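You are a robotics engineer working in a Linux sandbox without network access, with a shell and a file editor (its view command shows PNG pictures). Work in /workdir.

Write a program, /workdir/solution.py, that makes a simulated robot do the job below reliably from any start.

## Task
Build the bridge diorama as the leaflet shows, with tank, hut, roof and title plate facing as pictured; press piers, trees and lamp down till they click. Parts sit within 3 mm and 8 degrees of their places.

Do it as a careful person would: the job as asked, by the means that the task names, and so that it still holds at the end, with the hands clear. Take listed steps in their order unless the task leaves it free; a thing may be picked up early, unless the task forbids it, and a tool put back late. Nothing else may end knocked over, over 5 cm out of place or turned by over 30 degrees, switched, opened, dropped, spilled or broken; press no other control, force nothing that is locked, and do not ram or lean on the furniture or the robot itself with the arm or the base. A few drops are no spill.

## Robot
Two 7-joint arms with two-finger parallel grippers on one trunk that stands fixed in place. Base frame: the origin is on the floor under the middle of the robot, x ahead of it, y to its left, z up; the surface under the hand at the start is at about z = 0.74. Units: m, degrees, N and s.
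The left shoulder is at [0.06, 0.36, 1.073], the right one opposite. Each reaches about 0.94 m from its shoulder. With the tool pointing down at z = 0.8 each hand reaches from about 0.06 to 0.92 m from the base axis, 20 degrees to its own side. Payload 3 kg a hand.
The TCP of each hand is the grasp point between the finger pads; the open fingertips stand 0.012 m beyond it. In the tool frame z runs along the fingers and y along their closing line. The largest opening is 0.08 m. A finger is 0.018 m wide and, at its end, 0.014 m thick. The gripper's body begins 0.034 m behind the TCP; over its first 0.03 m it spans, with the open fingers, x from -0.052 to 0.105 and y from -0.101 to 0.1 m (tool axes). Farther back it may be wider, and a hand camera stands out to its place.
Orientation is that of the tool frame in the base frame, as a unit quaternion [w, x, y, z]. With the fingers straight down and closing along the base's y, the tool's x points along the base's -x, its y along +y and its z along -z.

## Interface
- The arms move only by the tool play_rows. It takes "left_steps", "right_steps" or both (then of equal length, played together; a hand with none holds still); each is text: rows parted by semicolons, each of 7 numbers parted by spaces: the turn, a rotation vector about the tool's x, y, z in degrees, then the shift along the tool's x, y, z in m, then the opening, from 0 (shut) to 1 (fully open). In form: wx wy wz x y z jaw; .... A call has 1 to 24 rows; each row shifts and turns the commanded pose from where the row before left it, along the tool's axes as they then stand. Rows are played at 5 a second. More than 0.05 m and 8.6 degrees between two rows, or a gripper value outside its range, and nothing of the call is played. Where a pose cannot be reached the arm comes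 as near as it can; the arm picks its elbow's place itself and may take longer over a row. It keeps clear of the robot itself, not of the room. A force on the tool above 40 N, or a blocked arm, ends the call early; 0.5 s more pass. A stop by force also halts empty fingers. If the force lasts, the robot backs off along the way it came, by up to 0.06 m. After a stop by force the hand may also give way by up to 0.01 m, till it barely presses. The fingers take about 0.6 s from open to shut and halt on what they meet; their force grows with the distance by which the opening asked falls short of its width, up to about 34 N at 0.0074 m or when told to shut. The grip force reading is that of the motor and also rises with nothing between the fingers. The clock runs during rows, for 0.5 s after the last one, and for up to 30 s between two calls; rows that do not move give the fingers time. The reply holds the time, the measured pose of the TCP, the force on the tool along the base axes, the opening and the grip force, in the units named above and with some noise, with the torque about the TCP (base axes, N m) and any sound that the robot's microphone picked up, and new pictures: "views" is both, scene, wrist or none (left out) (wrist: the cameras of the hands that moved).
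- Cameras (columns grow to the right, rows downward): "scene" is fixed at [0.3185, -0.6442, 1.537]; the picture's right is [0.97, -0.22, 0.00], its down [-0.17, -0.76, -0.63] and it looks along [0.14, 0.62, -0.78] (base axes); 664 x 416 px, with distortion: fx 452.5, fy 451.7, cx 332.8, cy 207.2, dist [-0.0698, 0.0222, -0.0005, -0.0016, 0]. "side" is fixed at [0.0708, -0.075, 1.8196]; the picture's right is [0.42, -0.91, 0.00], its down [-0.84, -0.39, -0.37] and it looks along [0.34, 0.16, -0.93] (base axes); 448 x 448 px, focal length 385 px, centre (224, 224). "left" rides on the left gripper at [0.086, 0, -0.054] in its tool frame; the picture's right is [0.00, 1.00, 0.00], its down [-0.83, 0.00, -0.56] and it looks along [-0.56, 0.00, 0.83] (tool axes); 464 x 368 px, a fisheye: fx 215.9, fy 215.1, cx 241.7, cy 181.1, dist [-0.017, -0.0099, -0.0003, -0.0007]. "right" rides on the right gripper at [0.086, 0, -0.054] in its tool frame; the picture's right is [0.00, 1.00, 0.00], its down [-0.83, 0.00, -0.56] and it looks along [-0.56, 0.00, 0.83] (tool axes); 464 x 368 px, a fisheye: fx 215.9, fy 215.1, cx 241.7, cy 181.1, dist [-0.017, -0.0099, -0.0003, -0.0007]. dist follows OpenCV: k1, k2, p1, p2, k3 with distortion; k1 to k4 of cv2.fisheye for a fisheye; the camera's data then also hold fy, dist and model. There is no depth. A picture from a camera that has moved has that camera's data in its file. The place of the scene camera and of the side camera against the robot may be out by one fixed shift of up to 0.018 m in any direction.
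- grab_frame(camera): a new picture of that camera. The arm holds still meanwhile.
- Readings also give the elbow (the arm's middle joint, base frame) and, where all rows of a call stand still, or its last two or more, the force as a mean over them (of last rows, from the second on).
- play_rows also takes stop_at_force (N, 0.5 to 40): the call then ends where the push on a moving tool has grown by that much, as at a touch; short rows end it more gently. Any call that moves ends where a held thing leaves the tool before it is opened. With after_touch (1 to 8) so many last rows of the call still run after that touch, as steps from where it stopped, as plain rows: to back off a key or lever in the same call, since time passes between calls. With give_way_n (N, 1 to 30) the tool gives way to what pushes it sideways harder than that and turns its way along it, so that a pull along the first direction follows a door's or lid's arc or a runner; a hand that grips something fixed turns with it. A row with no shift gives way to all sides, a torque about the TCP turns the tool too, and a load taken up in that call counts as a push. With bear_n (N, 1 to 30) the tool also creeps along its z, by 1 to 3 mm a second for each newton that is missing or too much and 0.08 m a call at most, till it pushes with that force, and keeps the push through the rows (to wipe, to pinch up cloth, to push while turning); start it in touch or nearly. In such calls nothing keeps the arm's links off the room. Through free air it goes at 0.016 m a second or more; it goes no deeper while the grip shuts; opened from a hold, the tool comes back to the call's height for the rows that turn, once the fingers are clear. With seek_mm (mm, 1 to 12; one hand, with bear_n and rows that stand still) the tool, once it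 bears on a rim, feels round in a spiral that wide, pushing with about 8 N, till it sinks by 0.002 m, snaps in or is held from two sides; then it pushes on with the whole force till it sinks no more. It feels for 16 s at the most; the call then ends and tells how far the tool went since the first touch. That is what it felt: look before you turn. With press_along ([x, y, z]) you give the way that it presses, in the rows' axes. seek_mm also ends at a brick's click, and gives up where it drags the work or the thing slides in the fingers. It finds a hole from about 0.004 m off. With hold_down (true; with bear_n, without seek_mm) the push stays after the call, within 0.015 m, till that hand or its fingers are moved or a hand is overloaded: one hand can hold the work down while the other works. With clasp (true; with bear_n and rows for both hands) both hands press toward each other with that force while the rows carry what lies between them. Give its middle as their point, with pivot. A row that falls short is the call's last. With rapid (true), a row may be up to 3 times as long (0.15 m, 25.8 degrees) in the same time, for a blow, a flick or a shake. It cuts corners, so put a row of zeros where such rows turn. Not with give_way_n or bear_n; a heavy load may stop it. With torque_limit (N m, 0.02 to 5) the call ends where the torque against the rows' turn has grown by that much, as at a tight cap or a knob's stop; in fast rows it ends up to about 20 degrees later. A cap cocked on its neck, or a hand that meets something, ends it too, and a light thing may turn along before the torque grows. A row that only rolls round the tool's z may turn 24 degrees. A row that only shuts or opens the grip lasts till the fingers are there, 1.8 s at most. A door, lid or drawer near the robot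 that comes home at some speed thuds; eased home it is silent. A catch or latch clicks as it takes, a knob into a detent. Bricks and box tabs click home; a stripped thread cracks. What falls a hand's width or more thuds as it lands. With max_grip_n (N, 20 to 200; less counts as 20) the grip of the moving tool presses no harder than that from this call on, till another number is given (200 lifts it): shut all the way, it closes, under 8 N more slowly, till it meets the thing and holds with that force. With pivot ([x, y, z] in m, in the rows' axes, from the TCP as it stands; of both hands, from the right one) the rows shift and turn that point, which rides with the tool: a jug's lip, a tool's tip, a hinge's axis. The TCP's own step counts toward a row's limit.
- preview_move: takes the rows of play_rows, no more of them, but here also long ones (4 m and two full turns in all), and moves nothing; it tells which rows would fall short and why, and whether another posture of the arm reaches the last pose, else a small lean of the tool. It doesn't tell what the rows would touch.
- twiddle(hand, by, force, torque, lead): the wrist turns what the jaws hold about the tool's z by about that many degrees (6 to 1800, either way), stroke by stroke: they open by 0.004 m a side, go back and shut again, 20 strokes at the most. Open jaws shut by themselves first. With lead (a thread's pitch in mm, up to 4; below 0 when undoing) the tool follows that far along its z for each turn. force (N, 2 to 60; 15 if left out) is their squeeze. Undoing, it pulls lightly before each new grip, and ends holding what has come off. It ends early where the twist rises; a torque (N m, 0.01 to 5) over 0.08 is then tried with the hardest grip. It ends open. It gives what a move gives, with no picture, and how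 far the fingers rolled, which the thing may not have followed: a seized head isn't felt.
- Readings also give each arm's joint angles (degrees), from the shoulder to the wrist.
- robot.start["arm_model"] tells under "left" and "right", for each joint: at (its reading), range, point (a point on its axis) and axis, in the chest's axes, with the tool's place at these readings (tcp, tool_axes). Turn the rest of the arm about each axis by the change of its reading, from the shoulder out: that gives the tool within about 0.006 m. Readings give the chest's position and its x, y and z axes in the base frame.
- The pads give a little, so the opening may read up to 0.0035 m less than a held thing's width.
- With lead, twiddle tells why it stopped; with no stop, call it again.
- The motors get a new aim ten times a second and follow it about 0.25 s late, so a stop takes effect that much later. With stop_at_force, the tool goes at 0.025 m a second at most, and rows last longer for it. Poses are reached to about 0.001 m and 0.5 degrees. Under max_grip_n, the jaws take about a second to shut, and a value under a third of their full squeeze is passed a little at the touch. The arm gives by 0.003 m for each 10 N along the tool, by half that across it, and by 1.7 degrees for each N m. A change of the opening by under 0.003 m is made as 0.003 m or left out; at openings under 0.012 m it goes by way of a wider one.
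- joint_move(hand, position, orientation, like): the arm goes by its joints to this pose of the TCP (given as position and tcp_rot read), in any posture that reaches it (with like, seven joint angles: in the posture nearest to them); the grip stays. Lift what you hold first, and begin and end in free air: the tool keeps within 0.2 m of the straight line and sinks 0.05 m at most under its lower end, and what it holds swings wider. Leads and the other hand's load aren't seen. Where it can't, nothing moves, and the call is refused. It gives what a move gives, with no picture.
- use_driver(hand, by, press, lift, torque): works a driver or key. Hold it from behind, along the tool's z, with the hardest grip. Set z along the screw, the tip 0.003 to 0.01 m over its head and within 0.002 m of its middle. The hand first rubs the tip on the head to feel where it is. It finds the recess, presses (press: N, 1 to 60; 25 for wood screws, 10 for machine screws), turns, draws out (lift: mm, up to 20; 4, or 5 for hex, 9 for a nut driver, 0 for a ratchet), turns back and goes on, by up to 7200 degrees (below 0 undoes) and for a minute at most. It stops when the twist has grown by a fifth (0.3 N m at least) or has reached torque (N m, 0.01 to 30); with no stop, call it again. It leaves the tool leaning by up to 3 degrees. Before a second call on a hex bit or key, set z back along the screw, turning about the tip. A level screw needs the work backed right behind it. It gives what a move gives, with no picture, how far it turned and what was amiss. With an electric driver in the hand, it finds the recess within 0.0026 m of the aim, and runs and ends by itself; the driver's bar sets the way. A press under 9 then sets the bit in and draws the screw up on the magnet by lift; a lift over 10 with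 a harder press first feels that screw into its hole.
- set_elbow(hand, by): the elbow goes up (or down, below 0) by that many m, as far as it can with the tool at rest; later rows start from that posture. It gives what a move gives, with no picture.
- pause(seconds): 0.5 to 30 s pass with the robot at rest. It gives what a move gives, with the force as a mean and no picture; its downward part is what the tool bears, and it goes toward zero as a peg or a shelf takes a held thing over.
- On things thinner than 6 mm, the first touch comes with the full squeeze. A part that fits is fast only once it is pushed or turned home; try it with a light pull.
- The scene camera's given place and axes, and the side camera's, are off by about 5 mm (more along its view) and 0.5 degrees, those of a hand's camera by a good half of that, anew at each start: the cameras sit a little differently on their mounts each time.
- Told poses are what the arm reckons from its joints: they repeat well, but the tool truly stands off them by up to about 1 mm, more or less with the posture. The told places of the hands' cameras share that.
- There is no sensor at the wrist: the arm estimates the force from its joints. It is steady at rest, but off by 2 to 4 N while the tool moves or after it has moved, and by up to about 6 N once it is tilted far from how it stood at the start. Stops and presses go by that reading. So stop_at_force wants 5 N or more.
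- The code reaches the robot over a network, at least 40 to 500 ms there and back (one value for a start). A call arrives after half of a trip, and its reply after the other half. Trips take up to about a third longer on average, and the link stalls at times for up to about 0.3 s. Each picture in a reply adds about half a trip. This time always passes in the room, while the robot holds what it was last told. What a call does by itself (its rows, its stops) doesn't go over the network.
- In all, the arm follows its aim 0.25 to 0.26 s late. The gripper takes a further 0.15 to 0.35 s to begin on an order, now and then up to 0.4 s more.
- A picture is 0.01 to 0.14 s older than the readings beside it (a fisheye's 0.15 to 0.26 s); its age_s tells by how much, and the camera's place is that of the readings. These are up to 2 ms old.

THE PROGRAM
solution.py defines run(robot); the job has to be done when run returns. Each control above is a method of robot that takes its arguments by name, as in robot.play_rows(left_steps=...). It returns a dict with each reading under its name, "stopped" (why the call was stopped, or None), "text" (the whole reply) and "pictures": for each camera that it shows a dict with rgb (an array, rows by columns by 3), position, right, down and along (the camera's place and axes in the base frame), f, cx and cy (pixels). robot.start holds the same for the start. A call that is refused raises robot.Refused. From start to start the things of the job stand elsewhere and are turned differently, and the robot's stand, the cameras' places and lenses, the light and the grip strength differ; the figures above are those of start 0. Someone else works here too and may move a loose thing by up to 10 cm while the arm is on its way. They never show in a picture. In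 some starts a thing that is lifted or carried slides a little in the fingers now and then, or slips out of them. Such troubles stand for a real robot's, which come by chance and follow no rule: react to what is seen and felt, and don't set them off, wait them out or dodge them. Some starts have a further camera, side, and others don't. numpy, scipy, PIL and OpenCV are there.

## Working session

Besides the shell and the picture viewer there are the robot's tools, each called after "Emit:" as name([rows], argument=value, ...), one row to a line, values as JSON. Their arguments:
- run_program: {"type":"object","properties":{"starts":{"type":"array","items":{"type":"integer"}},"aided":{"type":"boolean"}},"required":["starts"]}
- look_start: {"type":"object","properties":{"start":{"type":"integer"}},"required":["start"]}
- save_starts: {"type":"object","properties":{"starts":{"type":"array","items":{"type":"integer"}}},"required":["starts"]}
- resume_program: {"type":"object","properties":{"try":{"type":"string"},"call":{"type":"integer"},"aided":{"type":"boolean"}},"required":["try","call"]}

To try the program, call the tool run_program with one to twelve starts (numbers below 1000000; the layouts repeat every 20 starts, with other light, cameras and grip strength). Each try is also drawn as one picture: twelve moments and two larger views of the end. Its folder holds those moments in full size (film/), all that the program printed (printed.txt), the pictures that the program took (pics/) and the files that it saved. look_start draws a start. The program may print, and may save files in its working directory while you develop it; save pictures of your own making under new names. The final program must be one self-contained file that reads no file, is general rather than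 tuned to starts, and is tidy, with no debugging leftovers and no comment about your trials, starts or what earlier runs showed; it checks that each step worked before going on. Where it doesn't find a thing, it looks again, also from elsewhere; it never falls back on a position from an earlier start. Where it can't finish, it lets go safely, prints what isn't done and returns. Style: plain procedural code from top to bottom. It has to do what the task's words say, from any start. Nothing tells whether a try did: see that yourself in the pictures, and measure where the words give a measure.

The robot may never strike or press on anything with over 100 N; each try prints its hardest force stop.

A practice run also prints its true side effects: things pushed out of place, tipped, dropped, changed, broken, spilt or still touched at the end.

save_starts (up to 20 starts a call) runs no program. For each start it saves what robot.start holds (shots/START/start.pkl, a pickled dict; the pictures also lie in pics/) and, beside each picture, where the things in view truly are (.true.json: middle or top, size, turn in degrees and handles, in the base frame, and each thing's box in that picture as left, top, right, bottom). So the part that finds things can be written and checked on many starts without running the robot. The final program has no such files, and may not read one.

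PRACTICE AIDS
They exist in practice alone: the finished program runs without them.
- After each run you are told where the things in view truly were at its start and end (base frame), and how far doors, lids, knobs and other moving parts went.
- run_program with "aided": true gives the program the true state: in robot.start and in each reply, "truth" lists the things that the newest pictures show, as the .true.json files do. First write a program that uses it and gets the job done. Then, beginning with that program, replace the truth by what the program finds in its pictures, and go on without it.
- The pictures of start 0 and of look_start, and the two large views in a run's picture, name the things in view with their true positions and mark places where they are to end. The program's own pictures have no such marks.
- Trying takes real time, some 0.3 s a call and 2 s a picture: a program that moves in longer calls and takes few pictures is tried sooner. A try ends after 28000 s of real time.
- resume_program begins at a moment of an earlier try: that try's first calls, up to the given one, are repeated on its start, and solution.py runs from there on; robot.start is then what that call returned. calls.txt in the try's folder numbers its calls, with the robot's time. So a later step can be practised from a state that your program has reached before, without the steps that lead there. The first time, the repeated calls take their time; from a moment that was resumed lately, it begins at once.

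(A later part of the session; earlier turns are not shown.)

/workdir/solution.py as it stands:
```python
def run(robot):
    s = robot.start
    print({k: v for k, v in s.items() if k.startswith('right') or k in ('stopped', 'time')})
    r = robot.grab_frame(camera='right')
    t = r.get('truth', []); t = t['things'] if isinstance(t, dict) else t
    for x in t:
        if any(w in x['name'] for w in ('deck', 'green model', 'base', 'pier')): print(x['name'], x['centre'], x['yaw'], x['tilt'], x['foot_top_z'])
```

View /workdir/tmp/a.png

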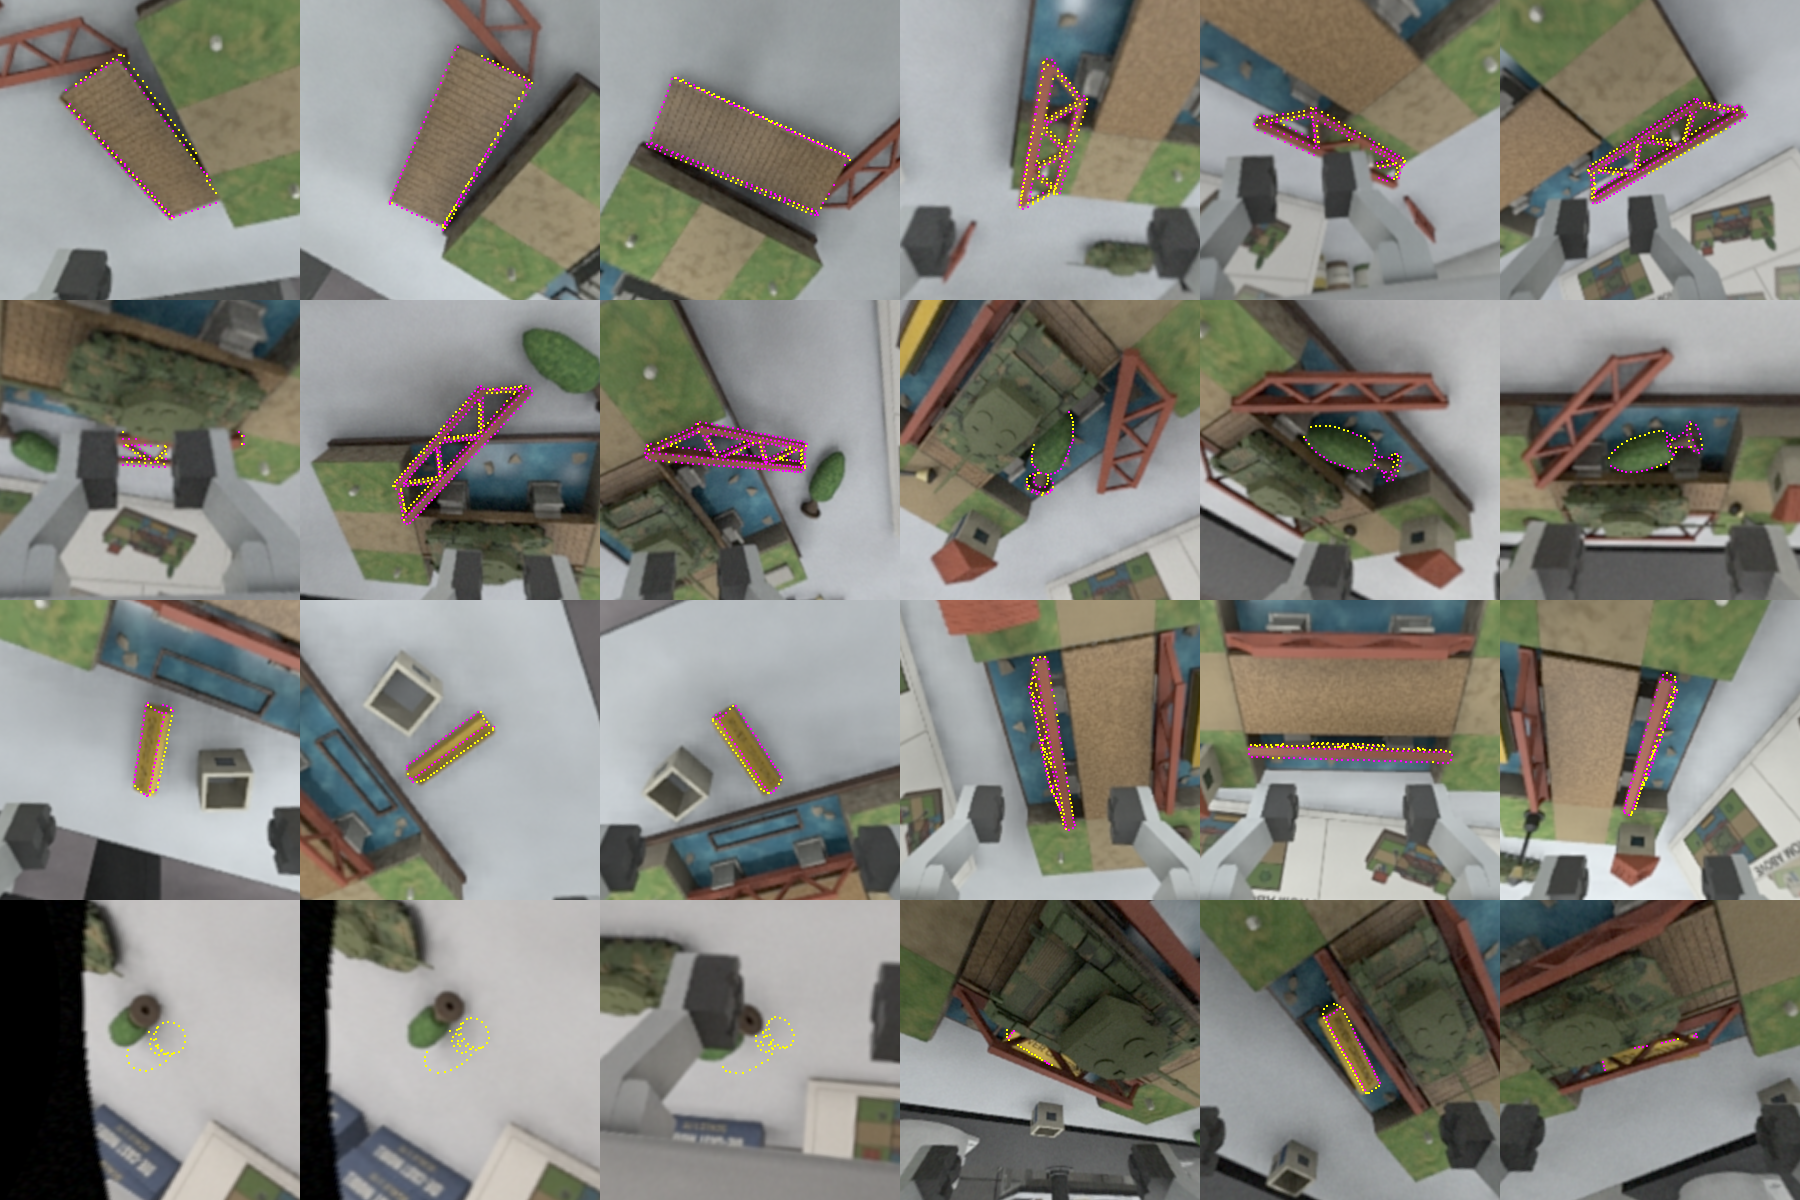

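```bash
cd /workdir && ls && cat mk.sh && wc -l src/* && ./mk.sh && wc -l solution.py && python -c "import ast;ast.parse(open('solution.py').read())"
```

```text
__pycache__
dev
mk.sh
mont.py
pics
runs
shots
solution.py
src
src_bak1
src_bak2
src_bak3
src_bak4
start0
tmp
tools_truth.py
#!/bin/bash
cd /workdir
case "$1" in final) cat src/*.py;; drops) cat src/*.py dev/debug.py dev/drops.py;; *) cat src/*.py dev/debug.py;; esac > solution.py
python3 -m py_compile solution.py && python3 -m pyflakes solution.py 2>/dev/null | head
   26 src/00_head.py
  124 src/10_geometry.py
  121 src/20_models.py
   99 src/30_camera.py
  100 src/32_fit.py
  353 src/34_find.py
  267 src/40_arm.py
  224 src/45_look.py
  302 src/50_plan.py
  222 src/60_handle.py
  100 src/70_job.py
 1938 total
2027 solution.py
```

```bash
cd /workdir && cat src/00_head* src/10_geometry* src/20_models*
```

```text
"""Builds the bridge diorama with two arms and their hand cameras."""
import math
from itertools import product
from types import SimpleNamespace as Record

import cv2
import numpy as np
from scipy import ndimage
from scipy.sparse.csgraph import dijkstra
from scipy.spatial import ConvexHull, cKDTree
from scipy.spatial.transform import Rotation

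MM = 0.001
FAR = 9.0
TABLE = 0.74
WORKSPACE = 1.02
HANDS = ("left", "right")
SIDE = {"left": 1, "right": -1}
DOWN = np.diag([-1.0, 1.0, -1.0, 1.0])

world = Record()
arms = {}


class Trouble(Exception):
    """A step did not go as planned."""

# ---------------------------------------------------------------- geometry

def unit(v):
    v = np.asarray(v, float)
    return v / np.linalg.norm(v, axis=-1, keepdims=True)


def frame(position=(0, 0, 0), axes=np.eye(3)):
    T = np.eye(4)
    T[:3, :3], T[:3, 3] = axes, position
    return T


def shift(x=0, y=0, z=0):
    """A translation, given in mm."""
    return frame(np.array([x, y, z]) * MM)


def turn(axis, degrees):
    vector = np.eye(3)["xyz".index(axis)] * math.radians(degrees)
    return frame(axes=cv2.Rodrigues(vector)[0])


def twist(v):
    """The small motion with shift v[:3] and rotation vector v[3:]."""
    return frame(v[:3], cv2.Rodrigues(np.array(v[3:6], float))[0])


def inv(T):
    return frame(-T[:3, :3].T @ T[:3, 3], T[:3, :3].T)


def apply(T, points):
    return np.asarray(points) @ T[:3, :3].T + T[:3, 3]


def rotvec(T):
    skew = (T[..., (2, 0, 1), (1, 2, 0)] - T[..., (1, 2, 0), (2, 0, 1)]) / 2 + 1e-12
    sine = np.linalg.norm(skew, axis=-1, keepdims=True)
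    return skew / sine * np.arctan2(sine, (T[..., (0, 1, 2), (0, 1, 2)].sum(-1, keepdims=True) - 1) / 2)


def apart(A, B):
    """Distance in mm and angle in degrees between two poses."""
    D = inv(A) @ B
    return np.linalg.norm(D[:3, 3]) / MM, math.degrees(np.linalg.norm(rotvec(D)))


def on_table(x, y, yaw=0):
    return frame((x, y, TABLE)) @ turn("z", yaw)


def box(x0, x1, y0, y1, z0, z1):
    return [(x, y, z) for x in (x0, x1) for y in (y0, y1) for z in (z0, z1)]


def prism(axis, start, end, outline):
    """A convex outline drawn out along one axis."""
    return [np.insert(corner, "xyz".index(axis), at) for at in (start, end)
            for corner in np.array(outline, float)]


def lathe(outline, x=0, y=0, sides=16):
    """A convex outline of (radius, height) turned about an upright axis."""
    return [(x + r * math.cos(a), y + r * math.sin(a), z) for r, z in outline
            for a in np.arange(sides) * 2 * math.pi / sides]


def make_shape(solids, spacing=4):
    """Planes, edges and surface points of a union of convex (material, corners in mm)."""
    planes, first, edges, corners, skin = [], [], [], [], []
    for _, points in solids:
        points = np.array(points, float) * MM
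        hull = ConvexHull(points)
        alike = np.abs(hull.equations[:, None] - hull.equations).max(2) < 1e-5
        kept, face = np.unique(alike.argmax(1), return_inverse=True)
        face, known = face + len(planes), sum(map(len, corners))
        for i, triangle in enumerate(hull.simplices):
            edges += [(*(np.delete(triangle, j) + known), face[i], face[other])
                      for j, other in enumerate(hull.neighbors[i]) if face[i] < face[other]]
            a, b, c = points[triangle]
            n = int(np.ptp(points[triangle], axis=0).max() / (spacing * MM)) + 2
            s, t = np.tril_indices(n + 1)
            skin.append(a + np.outer(s - t, b - a) / n + np.outer(t, c - a) / n)
        first.append(len(planes))
        planes += list(hull.equations[kept])
        corners.append(points)
    skin = np.concatenate(skin)
    skin = skin[np.unique(np.round(skin / (0.7 * spacing * MM)), axis=0, return_index=True)[1]]
    planes, vertices = np.array(planes), np.concatenate(corners)
    owner = np.repeat(np.arange(len(first)), np.diff(first + [len(planes)]))
    materials = [solids[i][0].split()[0 if up > 0.9 else -1] for i, up in zip(owner, planes[:, 2])]
    return Record(normals=planes[:, :3], offsets=planes[:, 3], first=np.array(first), owner=owner,
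                  edges=np.array(edges), vertices=vertices, solids=corners, skin=skin,
                  materials=np.array([MATERIALS.index(name) for name in materials]),
                  middle=(vertices.min(0) + vertices.max(0)) / 2,
                  radius=np.linalg.norm(np.ptp(vertices, axis=0)) / 2)


def stable_attitudes(shape):
    """The attitudes in which a shape lies still on a table."""
    planes = np.unique(ConvexHull(shape.vertices).equations.round(5), axis=0)
    depths = -(planes[:, :3] @ shape.skin.mean(0) + planes[:, 3])
    steady = (depths / np.maximum(planes[:, :3] @ planes[:, :3].T, 1e-6)).min(1) > depths - 1e-6
    return [frame(axes=Rotation.align_vectors((0, 0, -1), normal)[0].as_matrix()) for normal in planes[steady, :3]]


def outside(shape, points):
    """How far each point lies outside each solid of a shape, at least."""
    return np.maximum.reduceat(points @ shape.normals.T + shape.offsets, shape.first, axis=1)


def cast(shape, origin, directions):
    """Range and face of the first hit of each ray on a shape; FAR and -1 for a miss."""
    slope = directions @ shape.normals.T
    slope[np.abs(slope) < 1e-9] = 1e-9
    crossing = -(shape.normals @ origin + shape.offsets) / slope
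    entries = np.where(slope < 0, crossing, -FAR)
    enter = np.maximum.reduceat(entries, shape.first, axis=1)
    leave = np.minimum.reduceat(np.where(slope > 0, crossing, FAR), shape.first, axis=1)
    enter = np.where((enter < leave) & (enter > 0), enter, FAR)
    face = np.where(shape.owner == enter.argmin(1)[:, None], entries, -FAR).argmax(1)
    return enter.min(1), np.where(enter.min(1) < FAR, face, -1)

# ---------------------------------------------------------------- the kit

# Warmth, greenness and log brightness against the table; spread of hue and of brightness.
COLOURS = {
    "table": (0.0, 0.0, 0.0, 0.0, 0.25),
    "plinth": (0.115, -0.017, -1.4, 0.008, 0.3),
    "soil": (0.093, 0.017, -1.0, 0.006, 0.3),
    "water": (-0.185, 0.046, -0.6, 0.008, 0.35),
    "grass": (0.126, 0.152, -0.55, 0.012, 0.3),
    "road": (0.155, 0.022, -0.35, 0.002, 0.3),
    "stone": (0.042, 0.01, -0.45, 0.002, 0.45),
    "lug": (0.042, 0.01, -0.7, 0.002, 0.45),
    "peg": (0.045, 0.02, -0.2, 0.012, 0.4),
    "wood": (0.198, 0.004, -0.65, 0.003, 0.35),
    "steel": (0.3, -0.112, -1.0, 0.004, 0.35),
    "olive": (0.089, 0.076, -1.05, 0.015, 0.35),
    "barrel": (0.07, 0.062, -0.65, 0.008, 0.3),
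    "brass": (0.335, 0.072, -0.65, 0.006, 0.4),
    "wall": (0.067, 0.017, -0.65, 0.003, 0.55),
    "door": (-0.2, -0.021, -1.3, 0.006, 0.35),
    "glass": (-0.035, 0.003, -1.4, 0.008, 0.3),
    "tile": (0.33, -0.12, -0.8, 0.004, 0.35),
    "iron": (-0.005, 0.0, -1.35, 0.003, 0.22),
    "glow": (0.13, 0.035, -0.2, 0.006, 0.3),
    "bark": (0.128, -0.006, -1.35, 0.005, 0.35),
    "leaves": (0.077, 0.204, -1.0, 0.008, 0.35),
    "paper": (0.025, 0.01, -0.2, 0.005, 0.3),
    "ink": (0.06, 0.05, -1.1, 0.08, 0.2),
    "robot": (0.004, 0.006, -0.8, 0.003, 0.6),
}
MATERIALS = list(COLOURS)
PALETTE = np.array(list(COLOURS.values()), np.float32)
BOTH = (-1, 1)
PEGS = [(102, -46), (-108, -56), (-122, 58)]


def fence(material, x, y, half_x, half_y, wall, z0, z1):
    """Four walls round a rectangle."""
    return ([(material, box(x + s * half_x, x + s * (half_x + wall), y - half_y - wall, y + half_y + wall, z0, z1))
             for s in BOTH] +
            [(material, box(x - half_x - wall, x + half_x + wall, y + s * half_y, y + s * (half_y + wall), z0, z1))
             for s in BOTH])


def strut(x0, x1):
    return prism("y", -2, 2, [(x0 - 1.5, 5), (x0 + 1.5, 5), (x1 + 1.5, 31), (x1 - 1.5, 31)])


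def printed(outline):
    """A picture on the leaflet's leaning face, given across it and up it."""
    return "ink", [(u, v / 2 - 96.5 - proud, v * 0.866) for u, v in outline for proud in (-1, 0.3)]


SOLIDS = {
    "leaflet": [("paper", prism("x", -210, 210, [(-96.5, 0), (56.5, 265), (60, 265), (96.5, 0)])),
                printed([(38, 10), (165, 10), (165, 78), (38, 78)]),
                printed([(-160, 30), (-67, 11), (-45, 43), (-58, 55), (-139, 71)])],
    "base": [("plinth", box(-162, 162, -88, 88, 2.7, 12)), ("plinth", box(-145, 145, -70, 70, 0, 2.7)),
             ("water", box(-76.8, 76.8, -84, 84, 12, 12.7)), ("stone", box(105.7, 134.3, 42.7, 71.3, 42, 47))]
    + [("grass on soil", box(76.8 * s, 158 * s, 27.8 * t, 84 * t, 12, 42)) for s in BOTH for t in BOTH]
    + [("road on soil", box(76.8 * s, 158 * s, -27.8, 27.8, 12, 42)) for s in BOTH]
    + fence("stone", -40, 0, 10.7, 44.8, 2.7, 12, 18.8) + fence("stone", 40, 0, 10.7, 44.8, 2.7, 12, 18.8)
    + fence("plinth", 0, -72, 38.3, 7.3, 2.9, 12, 18.7)
    + [("peg", lathe([(3, 42), (3, 49), (2, 51)], x, y, 8)) for x, y in PEGS],
    "pier": [("stone", box(-10, 10, -44, 44, 0, 20))]
    + [("lug", box(-10, 10, a * s, b * s, 20, 26)) for s in BOTH for a, b in ((28.6, 31.6), (40.6, 44))],
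    "deck": [("wood", box(-75, 75, -28, 28, 0, 8))] + [("wood", box(-75, 75, 25.3 * s, 28 * s, 8, 10.6)) for s in BOTH],
    "truss": [("steel", box(-75, 75, -4, 4, 0, 7)), ("steel", box(-52, 52, -2.5, 2.5, 29.2, 33.7))]
    + [("steel", strut(a * s, b * s)) for s in BOTH for a, b in ((73.5, 49), (24.5, 49), (24.5, 0))],
    "tank": [("olive", [(x, y * s, z) for s in BOTH for x, y, z in (
                 (-55, 23.6, 0), (23.7, 23.6, 0), (-66.4, 25, 13.6), (-64.3, 25, 19), (29.6, 25, 15.6),
                 (16.6, 25, 19), (37, 17.5, 13.8))]),
             ("olive", [(x, y * s, z) for s in BOTH for x, y, z in (
                 (-38, 13.6, 18), (-23, 19.4, 18), (-5.5, 18, 18), (5, 5, 18),
                 (-34, 12.6, 32.2), (-21, 16.2, 32.2), (-3.4, 15.2, 32.2), (6, 5.4, 32.2))]),
             ("barrel", box(0, 67, -1.05, 1.05, 26.7, 28.8))],
    "plate": [("brass", prism("x", -38, 38, [(7, 0), (-7, 0), (-7, 6), (-2, 18.7), (7, 18.7)]))],
    "hut": fence("wall", 0, 0, 15, 15, 3, 0, 34)
    + [("door", box(-12, -1, -18.1, -17, 0, 26)), ("glass", box(4, 13, -18.1, -17, 14, 25))]
    + [("glass", box(17 * s, 18.1 * s, -7, 7, 14, 25)) for s in BOTH],
    "roof": [("tile", prism("x", -21, 21, [(-22.2, 7), (22.2, 7), (22.2, 10), (0, 23.2), (-22.2, 10)])),
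             ("wall", box(-14.5, 14.5, -14.5, 14.5, 0, 7))],
    "tree": [("bark", lathe([(12, 0), (12, 3)])), ("bark", lathe([(6.2, 3), (6.2, 10), (3.6, 14.5)], sides=8)),
             ("bark", lathe([(3.6, 14.5), (3.6, 21)], sides=8)),
             ("leaves", lathe([(8.3, 21), (13.2, 27), (14, 35), (14, 53), (11.9, 63), (8.7, 71), (2.4, 79)], sides=12))],
    "lamp": [("iron", lathe([(10, 0), (10, 3)])), ("iron", lathe([(7, 3), (7, 15), (2.8, 19)], sides=12)),
             ("iron", lathe([(2.8, 19), (1.95, 52)], sides=8)), ("glow", lathe([(2.9, 52), (5.1, 62)], sides=12)),
             ("iron", lathe([(7.2, 62), (7.2, 62.6), (0.3, 67)], sides=12))],
    "finger": [("robot", box(-10.5, 10.5, -1, 16, -9, 13.5)), ("robot", box(-13, 13, 4, 28, -50, -6))],
}
SHAPES = {kind: make_shape(solids, {"leaflet": 10, "base": 5}.get(kind, 3)) for kind, solids in SOLIDS.items()}

# The materials that a thing is recognised by.
LOOKS = {"base": "grass road water soil", "leaflet": "ink", "deck": "wood", "tank": "olive barrel", "roof": "tile",
         "truss": "steel", "plate": "brass", "tree": "leaves bark", "pier": "stone lug",
         "hut": "wall door glass", "lamp": "iron glow"}
FIXTURES = ("base", "leaflet")
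UPRIGHT = np.eye(4)
# The ways that a thing usually rests on the table.
USUAL_RESTS = {"pier": [UPRIGHT, turn("y", 90)], "tree": [UPRIGHT, turn("y", 88)], "lamp": [UPRIGHT, turn("y", 92.7)]}
# Turns that leave a part the same, and those that leave it only nearly the same.
SYMMETRY = {"pier": 2, "deck": 2, "truss": 2, "roof": 2, "tree": 12, "lamp": 12}
LOOKALIKES = {"hut": [turn("z", 90), turn("z", 180), turn("z", 270)], "plate": [turn("z", 180)],
              "tank": [shift(-29) @ turn("z", 180)], "pier": [shift(z=20) @ turn("x", 180)]}
# Further turns about its middle that leave a part nearly the same, and may have happened if it fell.
TUMBLES = {"hut": [turn("x", 90), turn("x", 180), turn("x", 270), turn("y", 90), turn("y", 270)],
           "plate": [turn("x", angle) for angle in range(45, 360, 45)],
           "pier": [turn("y", 90)], "deck": [turn("x", 180)]}
# Plank joints and lettering: the edges (y, z) of the band that bears them and the strokes' places along x.
MARKS = {"deck": ((-18, 8), (18, 8), range(-63, 64, 6)),
         "plate": ((-5.6, 9.6), (-3.4, 15.1),
                   (-31.7, -29.2, -19, -18.5, -13.7, -11.5, -6.2, -1, 1.7, 8, 11.5, 16.7, 22.7, 25.7, 31.2))}

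# The leaflet's steps: each part with its place on the base (mm), facing as its model does.
STEPS = [("pier", -40, 0, 14), ("pier", 40, 0, 14), ("deck", 0, 0, 34), ("tank", 7, 0, 42),
         ("truss", 0, 36, 34), ("truss", 0, -36, 34), ("plate", 0, -72, 13.8), ("hut", 120, 57, 42),
         ("roof", 120, 57, 69), ("lamp", 102, -46, 42), ("tree", -108, -56, 42), ("tree", -122, 58, 42)]
CLICKING = ("pier", "tree", "lamp")
# Parts that bear the next one, which could not sit right without them.
BEARING = ("deck", "hut")
```

```bash
cd /workdir && cat src/30* src/32* 
```

```text
# ---------------------------------------------------------------- pictures

def told_camera(picture):
    axes = np.array([picture["right"], picture["down"], picture["along"]]).T
    return frame(picture["position"], Rotation.from_matrix(axes).as_matrix())


def make_view(hand, picture):
    """A hand camera's picture with the tool pose that it was taken from."""
    tool = told_camera(picture) @ inv(arms[hand].told_mount)
    tool[:3, 3] = world.reading[hand + "_position"]
    angles = np.linspace(0, 1.5, 600)
    return Record(hand=hand, tool=tool, gap=world.reading[hand + "_finger_gap"] / MM,
                  rgb=cv2.GaussianBlur(picture["rgb"].astype(np.float32), (0, 0), 0.6), angles=angles,
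                  radii=angles * np.polyval([*picture["dist"][::-1], 1], angles ** 2),
                  focal=np.array([picture["f"], picture["fy"]]), centre=np.array([picture["cx"], picture["cy"]]))


def camera(view):
    return view.tool @ arms[view.hand].mount


def to_pixels(view, local):
    """Pixels of points given in the camera's axes."""
    across = np.hypot(local[..., 0], local[..., 1]) + 1e-12
    radius = np.interp(np.arctan2(across, local[..., 2]), view.angles, view.radii)
    return local[..., :2] * (radius / across)[..., None] * view.focal + view.centre


def project(view, points):
    return to_pixels(view, apply(inv(camera(view)), points))


def rays(view, pixels):
    flat = (pixels - view.centre) / view.focal
    radius = np.linalg.norm(flat, axis=-1, keepdims=True) + 1e-12
    angle = np.interp(radius, view.radii, view.angles)
    return np.concatenate([flat / radius * np.sin(angle), np.cos(angle)], -1) @ camera(view)[:3, :3].T


def on_level(view, directions, height=TABLE):
    """Where rays from the camera meet a level plane."""
    eye = camera(view)[:3, 3]
    return eye + unit(directions) * ((height - eye[2]) / np.minimum(unit(directions)[..., 2:], -0.05))


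def usable(view, pixels):
    """Whether pixels lie within the lens's circle and above the gripper's body."""
    u, v = pixels[..., 0], pixels[..., 1]
    return ((np.linalg.norm(pixels - view.centre, axis=-1) < 1.02 * view.focal[0]) & (v > 3)
            & (v < view.centre[1] + 0.56 * view.focal[1]) & (u > 3) & (u < view.rgb.shape[1] - 4))


def sample(image, pixels):
    return cv2.remap(image, pixels.astype(np.float32), None, cv2.INTER_LINEAR)


def tones(view, rgb):
    """Warmth, greenness and log brightness of colours, the table being plain white."""
    red, green, blue = np.moveaxis(rgb / arms[view.hand].white + 0.03, -1, 0)
    total = red + green + blue
    return (red - blue) / total, (2 * green - red - blue) / total / 1.7, np.log(total / 3)


def likeness(tone, material):
    """How much tones look like a material (an index, or one for each), from 0 to 1."""
    warmth, greenness, brightness, hue_spread, brightness_spread = np.moveaxis(PALETTE[material], -1, 0)
    strength = np.hypot(warmth, greenness) + 1e-6
    hue = np.arctan2(greenness, warmth)
    noise = 0.0035 * np.exp(-0.7 * tone[2]) + hue_spread
    along = (tone[0] * np.cos(hue) + tone[1] * np.sin(hue) - strength) / (noise + 0.14 * strength)
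    across = (tone[1] * np.cos(hue) - tone[0] * np.sin(hue)) / (noise + 0.03 * strength)
    misfit = along ** 2 + across ** 2 + ((tone[2] - brightness) / brightness_spread) ** 2
    return 1 / (1 + (misfit / 9) ** 3)


def fingers(view):
    return [Record(kind="finger", pose=view.tool @ turn("z", angle) @ shift(y=view.gap / 2)) for angle in (0, 180)]


def trace(view, pixels, things):
    """Range, material, surface normal and index of the thing (or -1) that each pixel should show."""
    eye, directions = camera(view)[:3, 3], rays(view, pixels)
    reach = np.linalg.norm(on_level(view, directions, TABLE - 2 * MM) - eye, axis=1)
    material, index = np.zeros(len(pixels), int), np.full(len(pixels), -1)
    normal = np.tile([0.0, 0.0, 1.0], (len(pixels), 1))
    for i, thing in enumerate(things):
        shape = SHAPES[thing.kind]
        off_line = np.linalg.norm(np.cross(directions, apply(thing.pose, shape.middle) - eye), axis=1)
        near = np.flatnonzero(off_line < shape.radius)
        if len(near):
            distance, face = cast(shape, apply(inv(thing.pose), eye), directions[near] @ thing.pose[:3, :3])
            first = (distance < reach[near]) & (face >= 0)
            near, face = near[first], face[first]
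            reach[near], index[near] = distance[first], i
            material[near] = shape.materials[face]
            normal[near] = shape.normals[face] @ thing.pose[:3, :3].T
    return reach, material, normal, index

# ---------------------------------------------------------------- fitting models to edges

# How far a fit may be expected to shift (m) and turn (rad) a thing, along and about three axes.
ON_TABLE = np.array([0.02, 0.02, 1e-6, 1e-6, 1e-6, 0.3])
IN_FINGERS = np.array([0.0003, 0.0015, 0.002, 0.005, 0.005, 0.01])
IN_SEAT = np.array([0.0003, 0.0003, 0.0003, 1e-6, 1e-6, 0.005])
ANY_WAY = np.array([0.003, 0.003, 0.003, 0.06, 0.06, 0.06])
FALLEN = np.array([0.005, 0.005, 0.005, 0.2, 0.2, 0.2])


def scene_for(view, thing):
    """The thing, then the fingers and all else that may hide it or lie behind it."""
    return [thing] + fingers(view) + others(thing)


def edge_points(view, thing):
    """Points on the thing's visible edges, their pixels and normals, and the materials on both sides."""
    shape, eye = SHAPES[thing.kind], camera(view)[:3, 3]
    facing = shape.normals @ apply(inv(thing.pose), eye) + shape.offsets > 0
    start, end, left, right = shape.edges.T
    sharp = (shape.normals[left] * shape.normals[right]).sum(1) < 0.65
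    shown = (facing[left] != facing[right]) | (facing[left] & sharp)
    start, end = apply(thing.pose, shape.vertices[start[shown]]), apply(thing.pose, shape.vertices[end[shown]])
    spacing = 2 + 25 * shape.radius
    counts = np.round(np.linalg.norm(project(view, start) - project(view, end), axis=1) / spacing).astype(int)
    edge = np.repeat(np.arange(len(counts)), counts)
    share = (np.arange(len(edge)) - (np.cumsum(counts) - counts)[edge] + 0.5) / counts[edge]
    points = start[edge] + (end - start)[edge] * share[:, None]
    pixels = project(view, points)
    normals = unit(project(view, points + (end - start)[edge] * 1e-3) - pixels)[:, ::-1] * (-1, 1)
    probes = pixels + normals * np.array([0, -0.3, 0.3])[:, None, None]
    reach, material, surface, _ = (np.array(np.split(found, 3)) for found in
                                   trace(view, probes.reshape(-1, 2), scene_for(view, thing)))
    real = ((material[1] != material[2]) | ((surface[1] * surface[2]).sum(1) < 0.65)
            | (np.abs(reach[1] - reach[2]) > 4 * MM))
    keep = real & usable(view, pixels) & (reach[0] > np.linalg.norm(points - eye, axis=1) - 0.3 * MM)
    return points[keep], pixels[keep], normals[keep], material[1:, keep]


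def edge_misfit(view, thing, reach):
    """Edge points, how their pixels follow them, how far off the pictured edges lie and how surely."""
    points, pixels, normals, sides = edge_points(view, thing)
    if not len(points):
        return points, points, np.zeros(0), np.zeros(0)
    steps = np.arange(-2 * reach - 4, 2 * reach + 5) / 2
    lines = pixels[:, None] + normals[:, None] * steps[:, None]
    rgb = 1 + sum(sample(view.rgb, lines + side * normals[:, None, ::-1] * (-1, 1)) for side in (-1, 0, 1)) / 3
    light = (rgb / arms[view.hand].white) ** 1.8
    change = ndimage.gaussian_filter1d(light / light.mean((1, 2), keepdims=True), 1.2, axis=1, order=1)
    contrast = np.sqrt(change.mean(2) ** 2 + 9 * change.var(2))
    tone = tones(view, rgb)
    before, after = likeness(tone, sides[0][:, None]), likeness(tone, sides[1][:, None])
    fitting = (0.2 + before[:, :-8]) * (0.2 + after[:, 8:]) / 1.44
    reverse = (0.2 + after[:, :-8]) * (0.2 + before[:, 8:]) / 1.44
    fitting = fitting * np.minimum(1, 0.2 + fitting / reverse)
    low, middle, high = contrast[:, 3:-5], contrast[:, 4:-4], contrast[:, 5:-3]
    sure = ((middle >= low) & (middle > high)) * np.sqrt(fitting) * middle ** 2 / (middle ** 2 + 0.033 ** 2)
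    best = np.arange(len(points)), (sure * np.exp(-(steps[4:-4] / reach) ** 2)).argmax(1)
    offsets = steps[4:-4][best[1]] + ((high - low) / np.maximum(2 * middle - low - high, 1e-9))[best].clip(-1, 1) / 4
    slopes = np.stack([((project(view, points + axis) - pixels) * normals).sum(1) for axis in np.eye(3) * 1e-5], 1)
    return points, slopes / 1e-5, offsets, sure[best] / (1 + (offsets / (0.35 * reach)) ** 2)


def lever(pivot, points, slopes):
    """How edge pixels follow the shifts and turns of a frame that carries the points."""
    return np.c_[slopes @ pivot[:3, :3], np.cross(points - pivot[:3, 3], slopes) @ pivot[:3, :3]]


def refine(thing, views, freedom=ON_TABLE, axes=np.eye(3), reaches=(10, 8, 6, 4, 3, 2, 2)):
    """Moves a thing's pose onto its pictured edges; returns the share of edges that are then met."""
    moved, met = np.zeros(6), []
    for reach in reaches:
        pivot = frame(apply(thing.pose, SHAPES[thing.kind].middle), axes)
        stiffness, pull, met = np.diag(freedom ** -2.0), -moved / freedom ** 2, []
        for view in views:
            points, slopes, offsets, weights = edge_misfit(view, thing, reach)
            J = lever(pivot, points, slopes)
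            stiffness, pull = stiffness + (J.T * weights) @ J, pull + (J.T * weights) @ offsets
            met += list(weights)
        step = np.linalg.solve(stiffness, pull)
        thing.pose, moved = pivot @ twist(step) @ inv(pivot) @ thing.pose, moved + step
    return sum(met) / max(len(met), 20)


def calibrate(base, views):
    """Fits the base's pose together with the places of the cameras on the hands."""
    freedom = np.r_[ON_TABLE, np.tile(np.repeat([0.004, 0.006], 3), 2)]
    moved = np.zeros(18)
    for reach in (10, 10, 8, 6, 4, 3, 2, 2, 2):
        stiffness, pull = np.diag(freedom ** -2.0), -moved / freedom ** 2
        for view in views:
            points, slopes, offsets, weights = edge_misfit(view, base, reach)
            by_camera = -lever(camera(view), points, slopes)
            J = np.hstack([lever(base.pose, points, slopes)] + [by_camera * (view.hand == hand) for hand in HANDS])
            stiffness, pull = stiffness + (J.T * weights) @ J, pull + (J.T * weights) @ offsets
        step = np.linalg.solve(stiffness, pull)
        base.pose, moved = base.pose @ twist(step[:6]), moved + step
        for hand, change in zip(HANDS, step[6:].reshape(2, 6)):
            arms[hand].mount = arms[hand].mount @ twist(change)
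```

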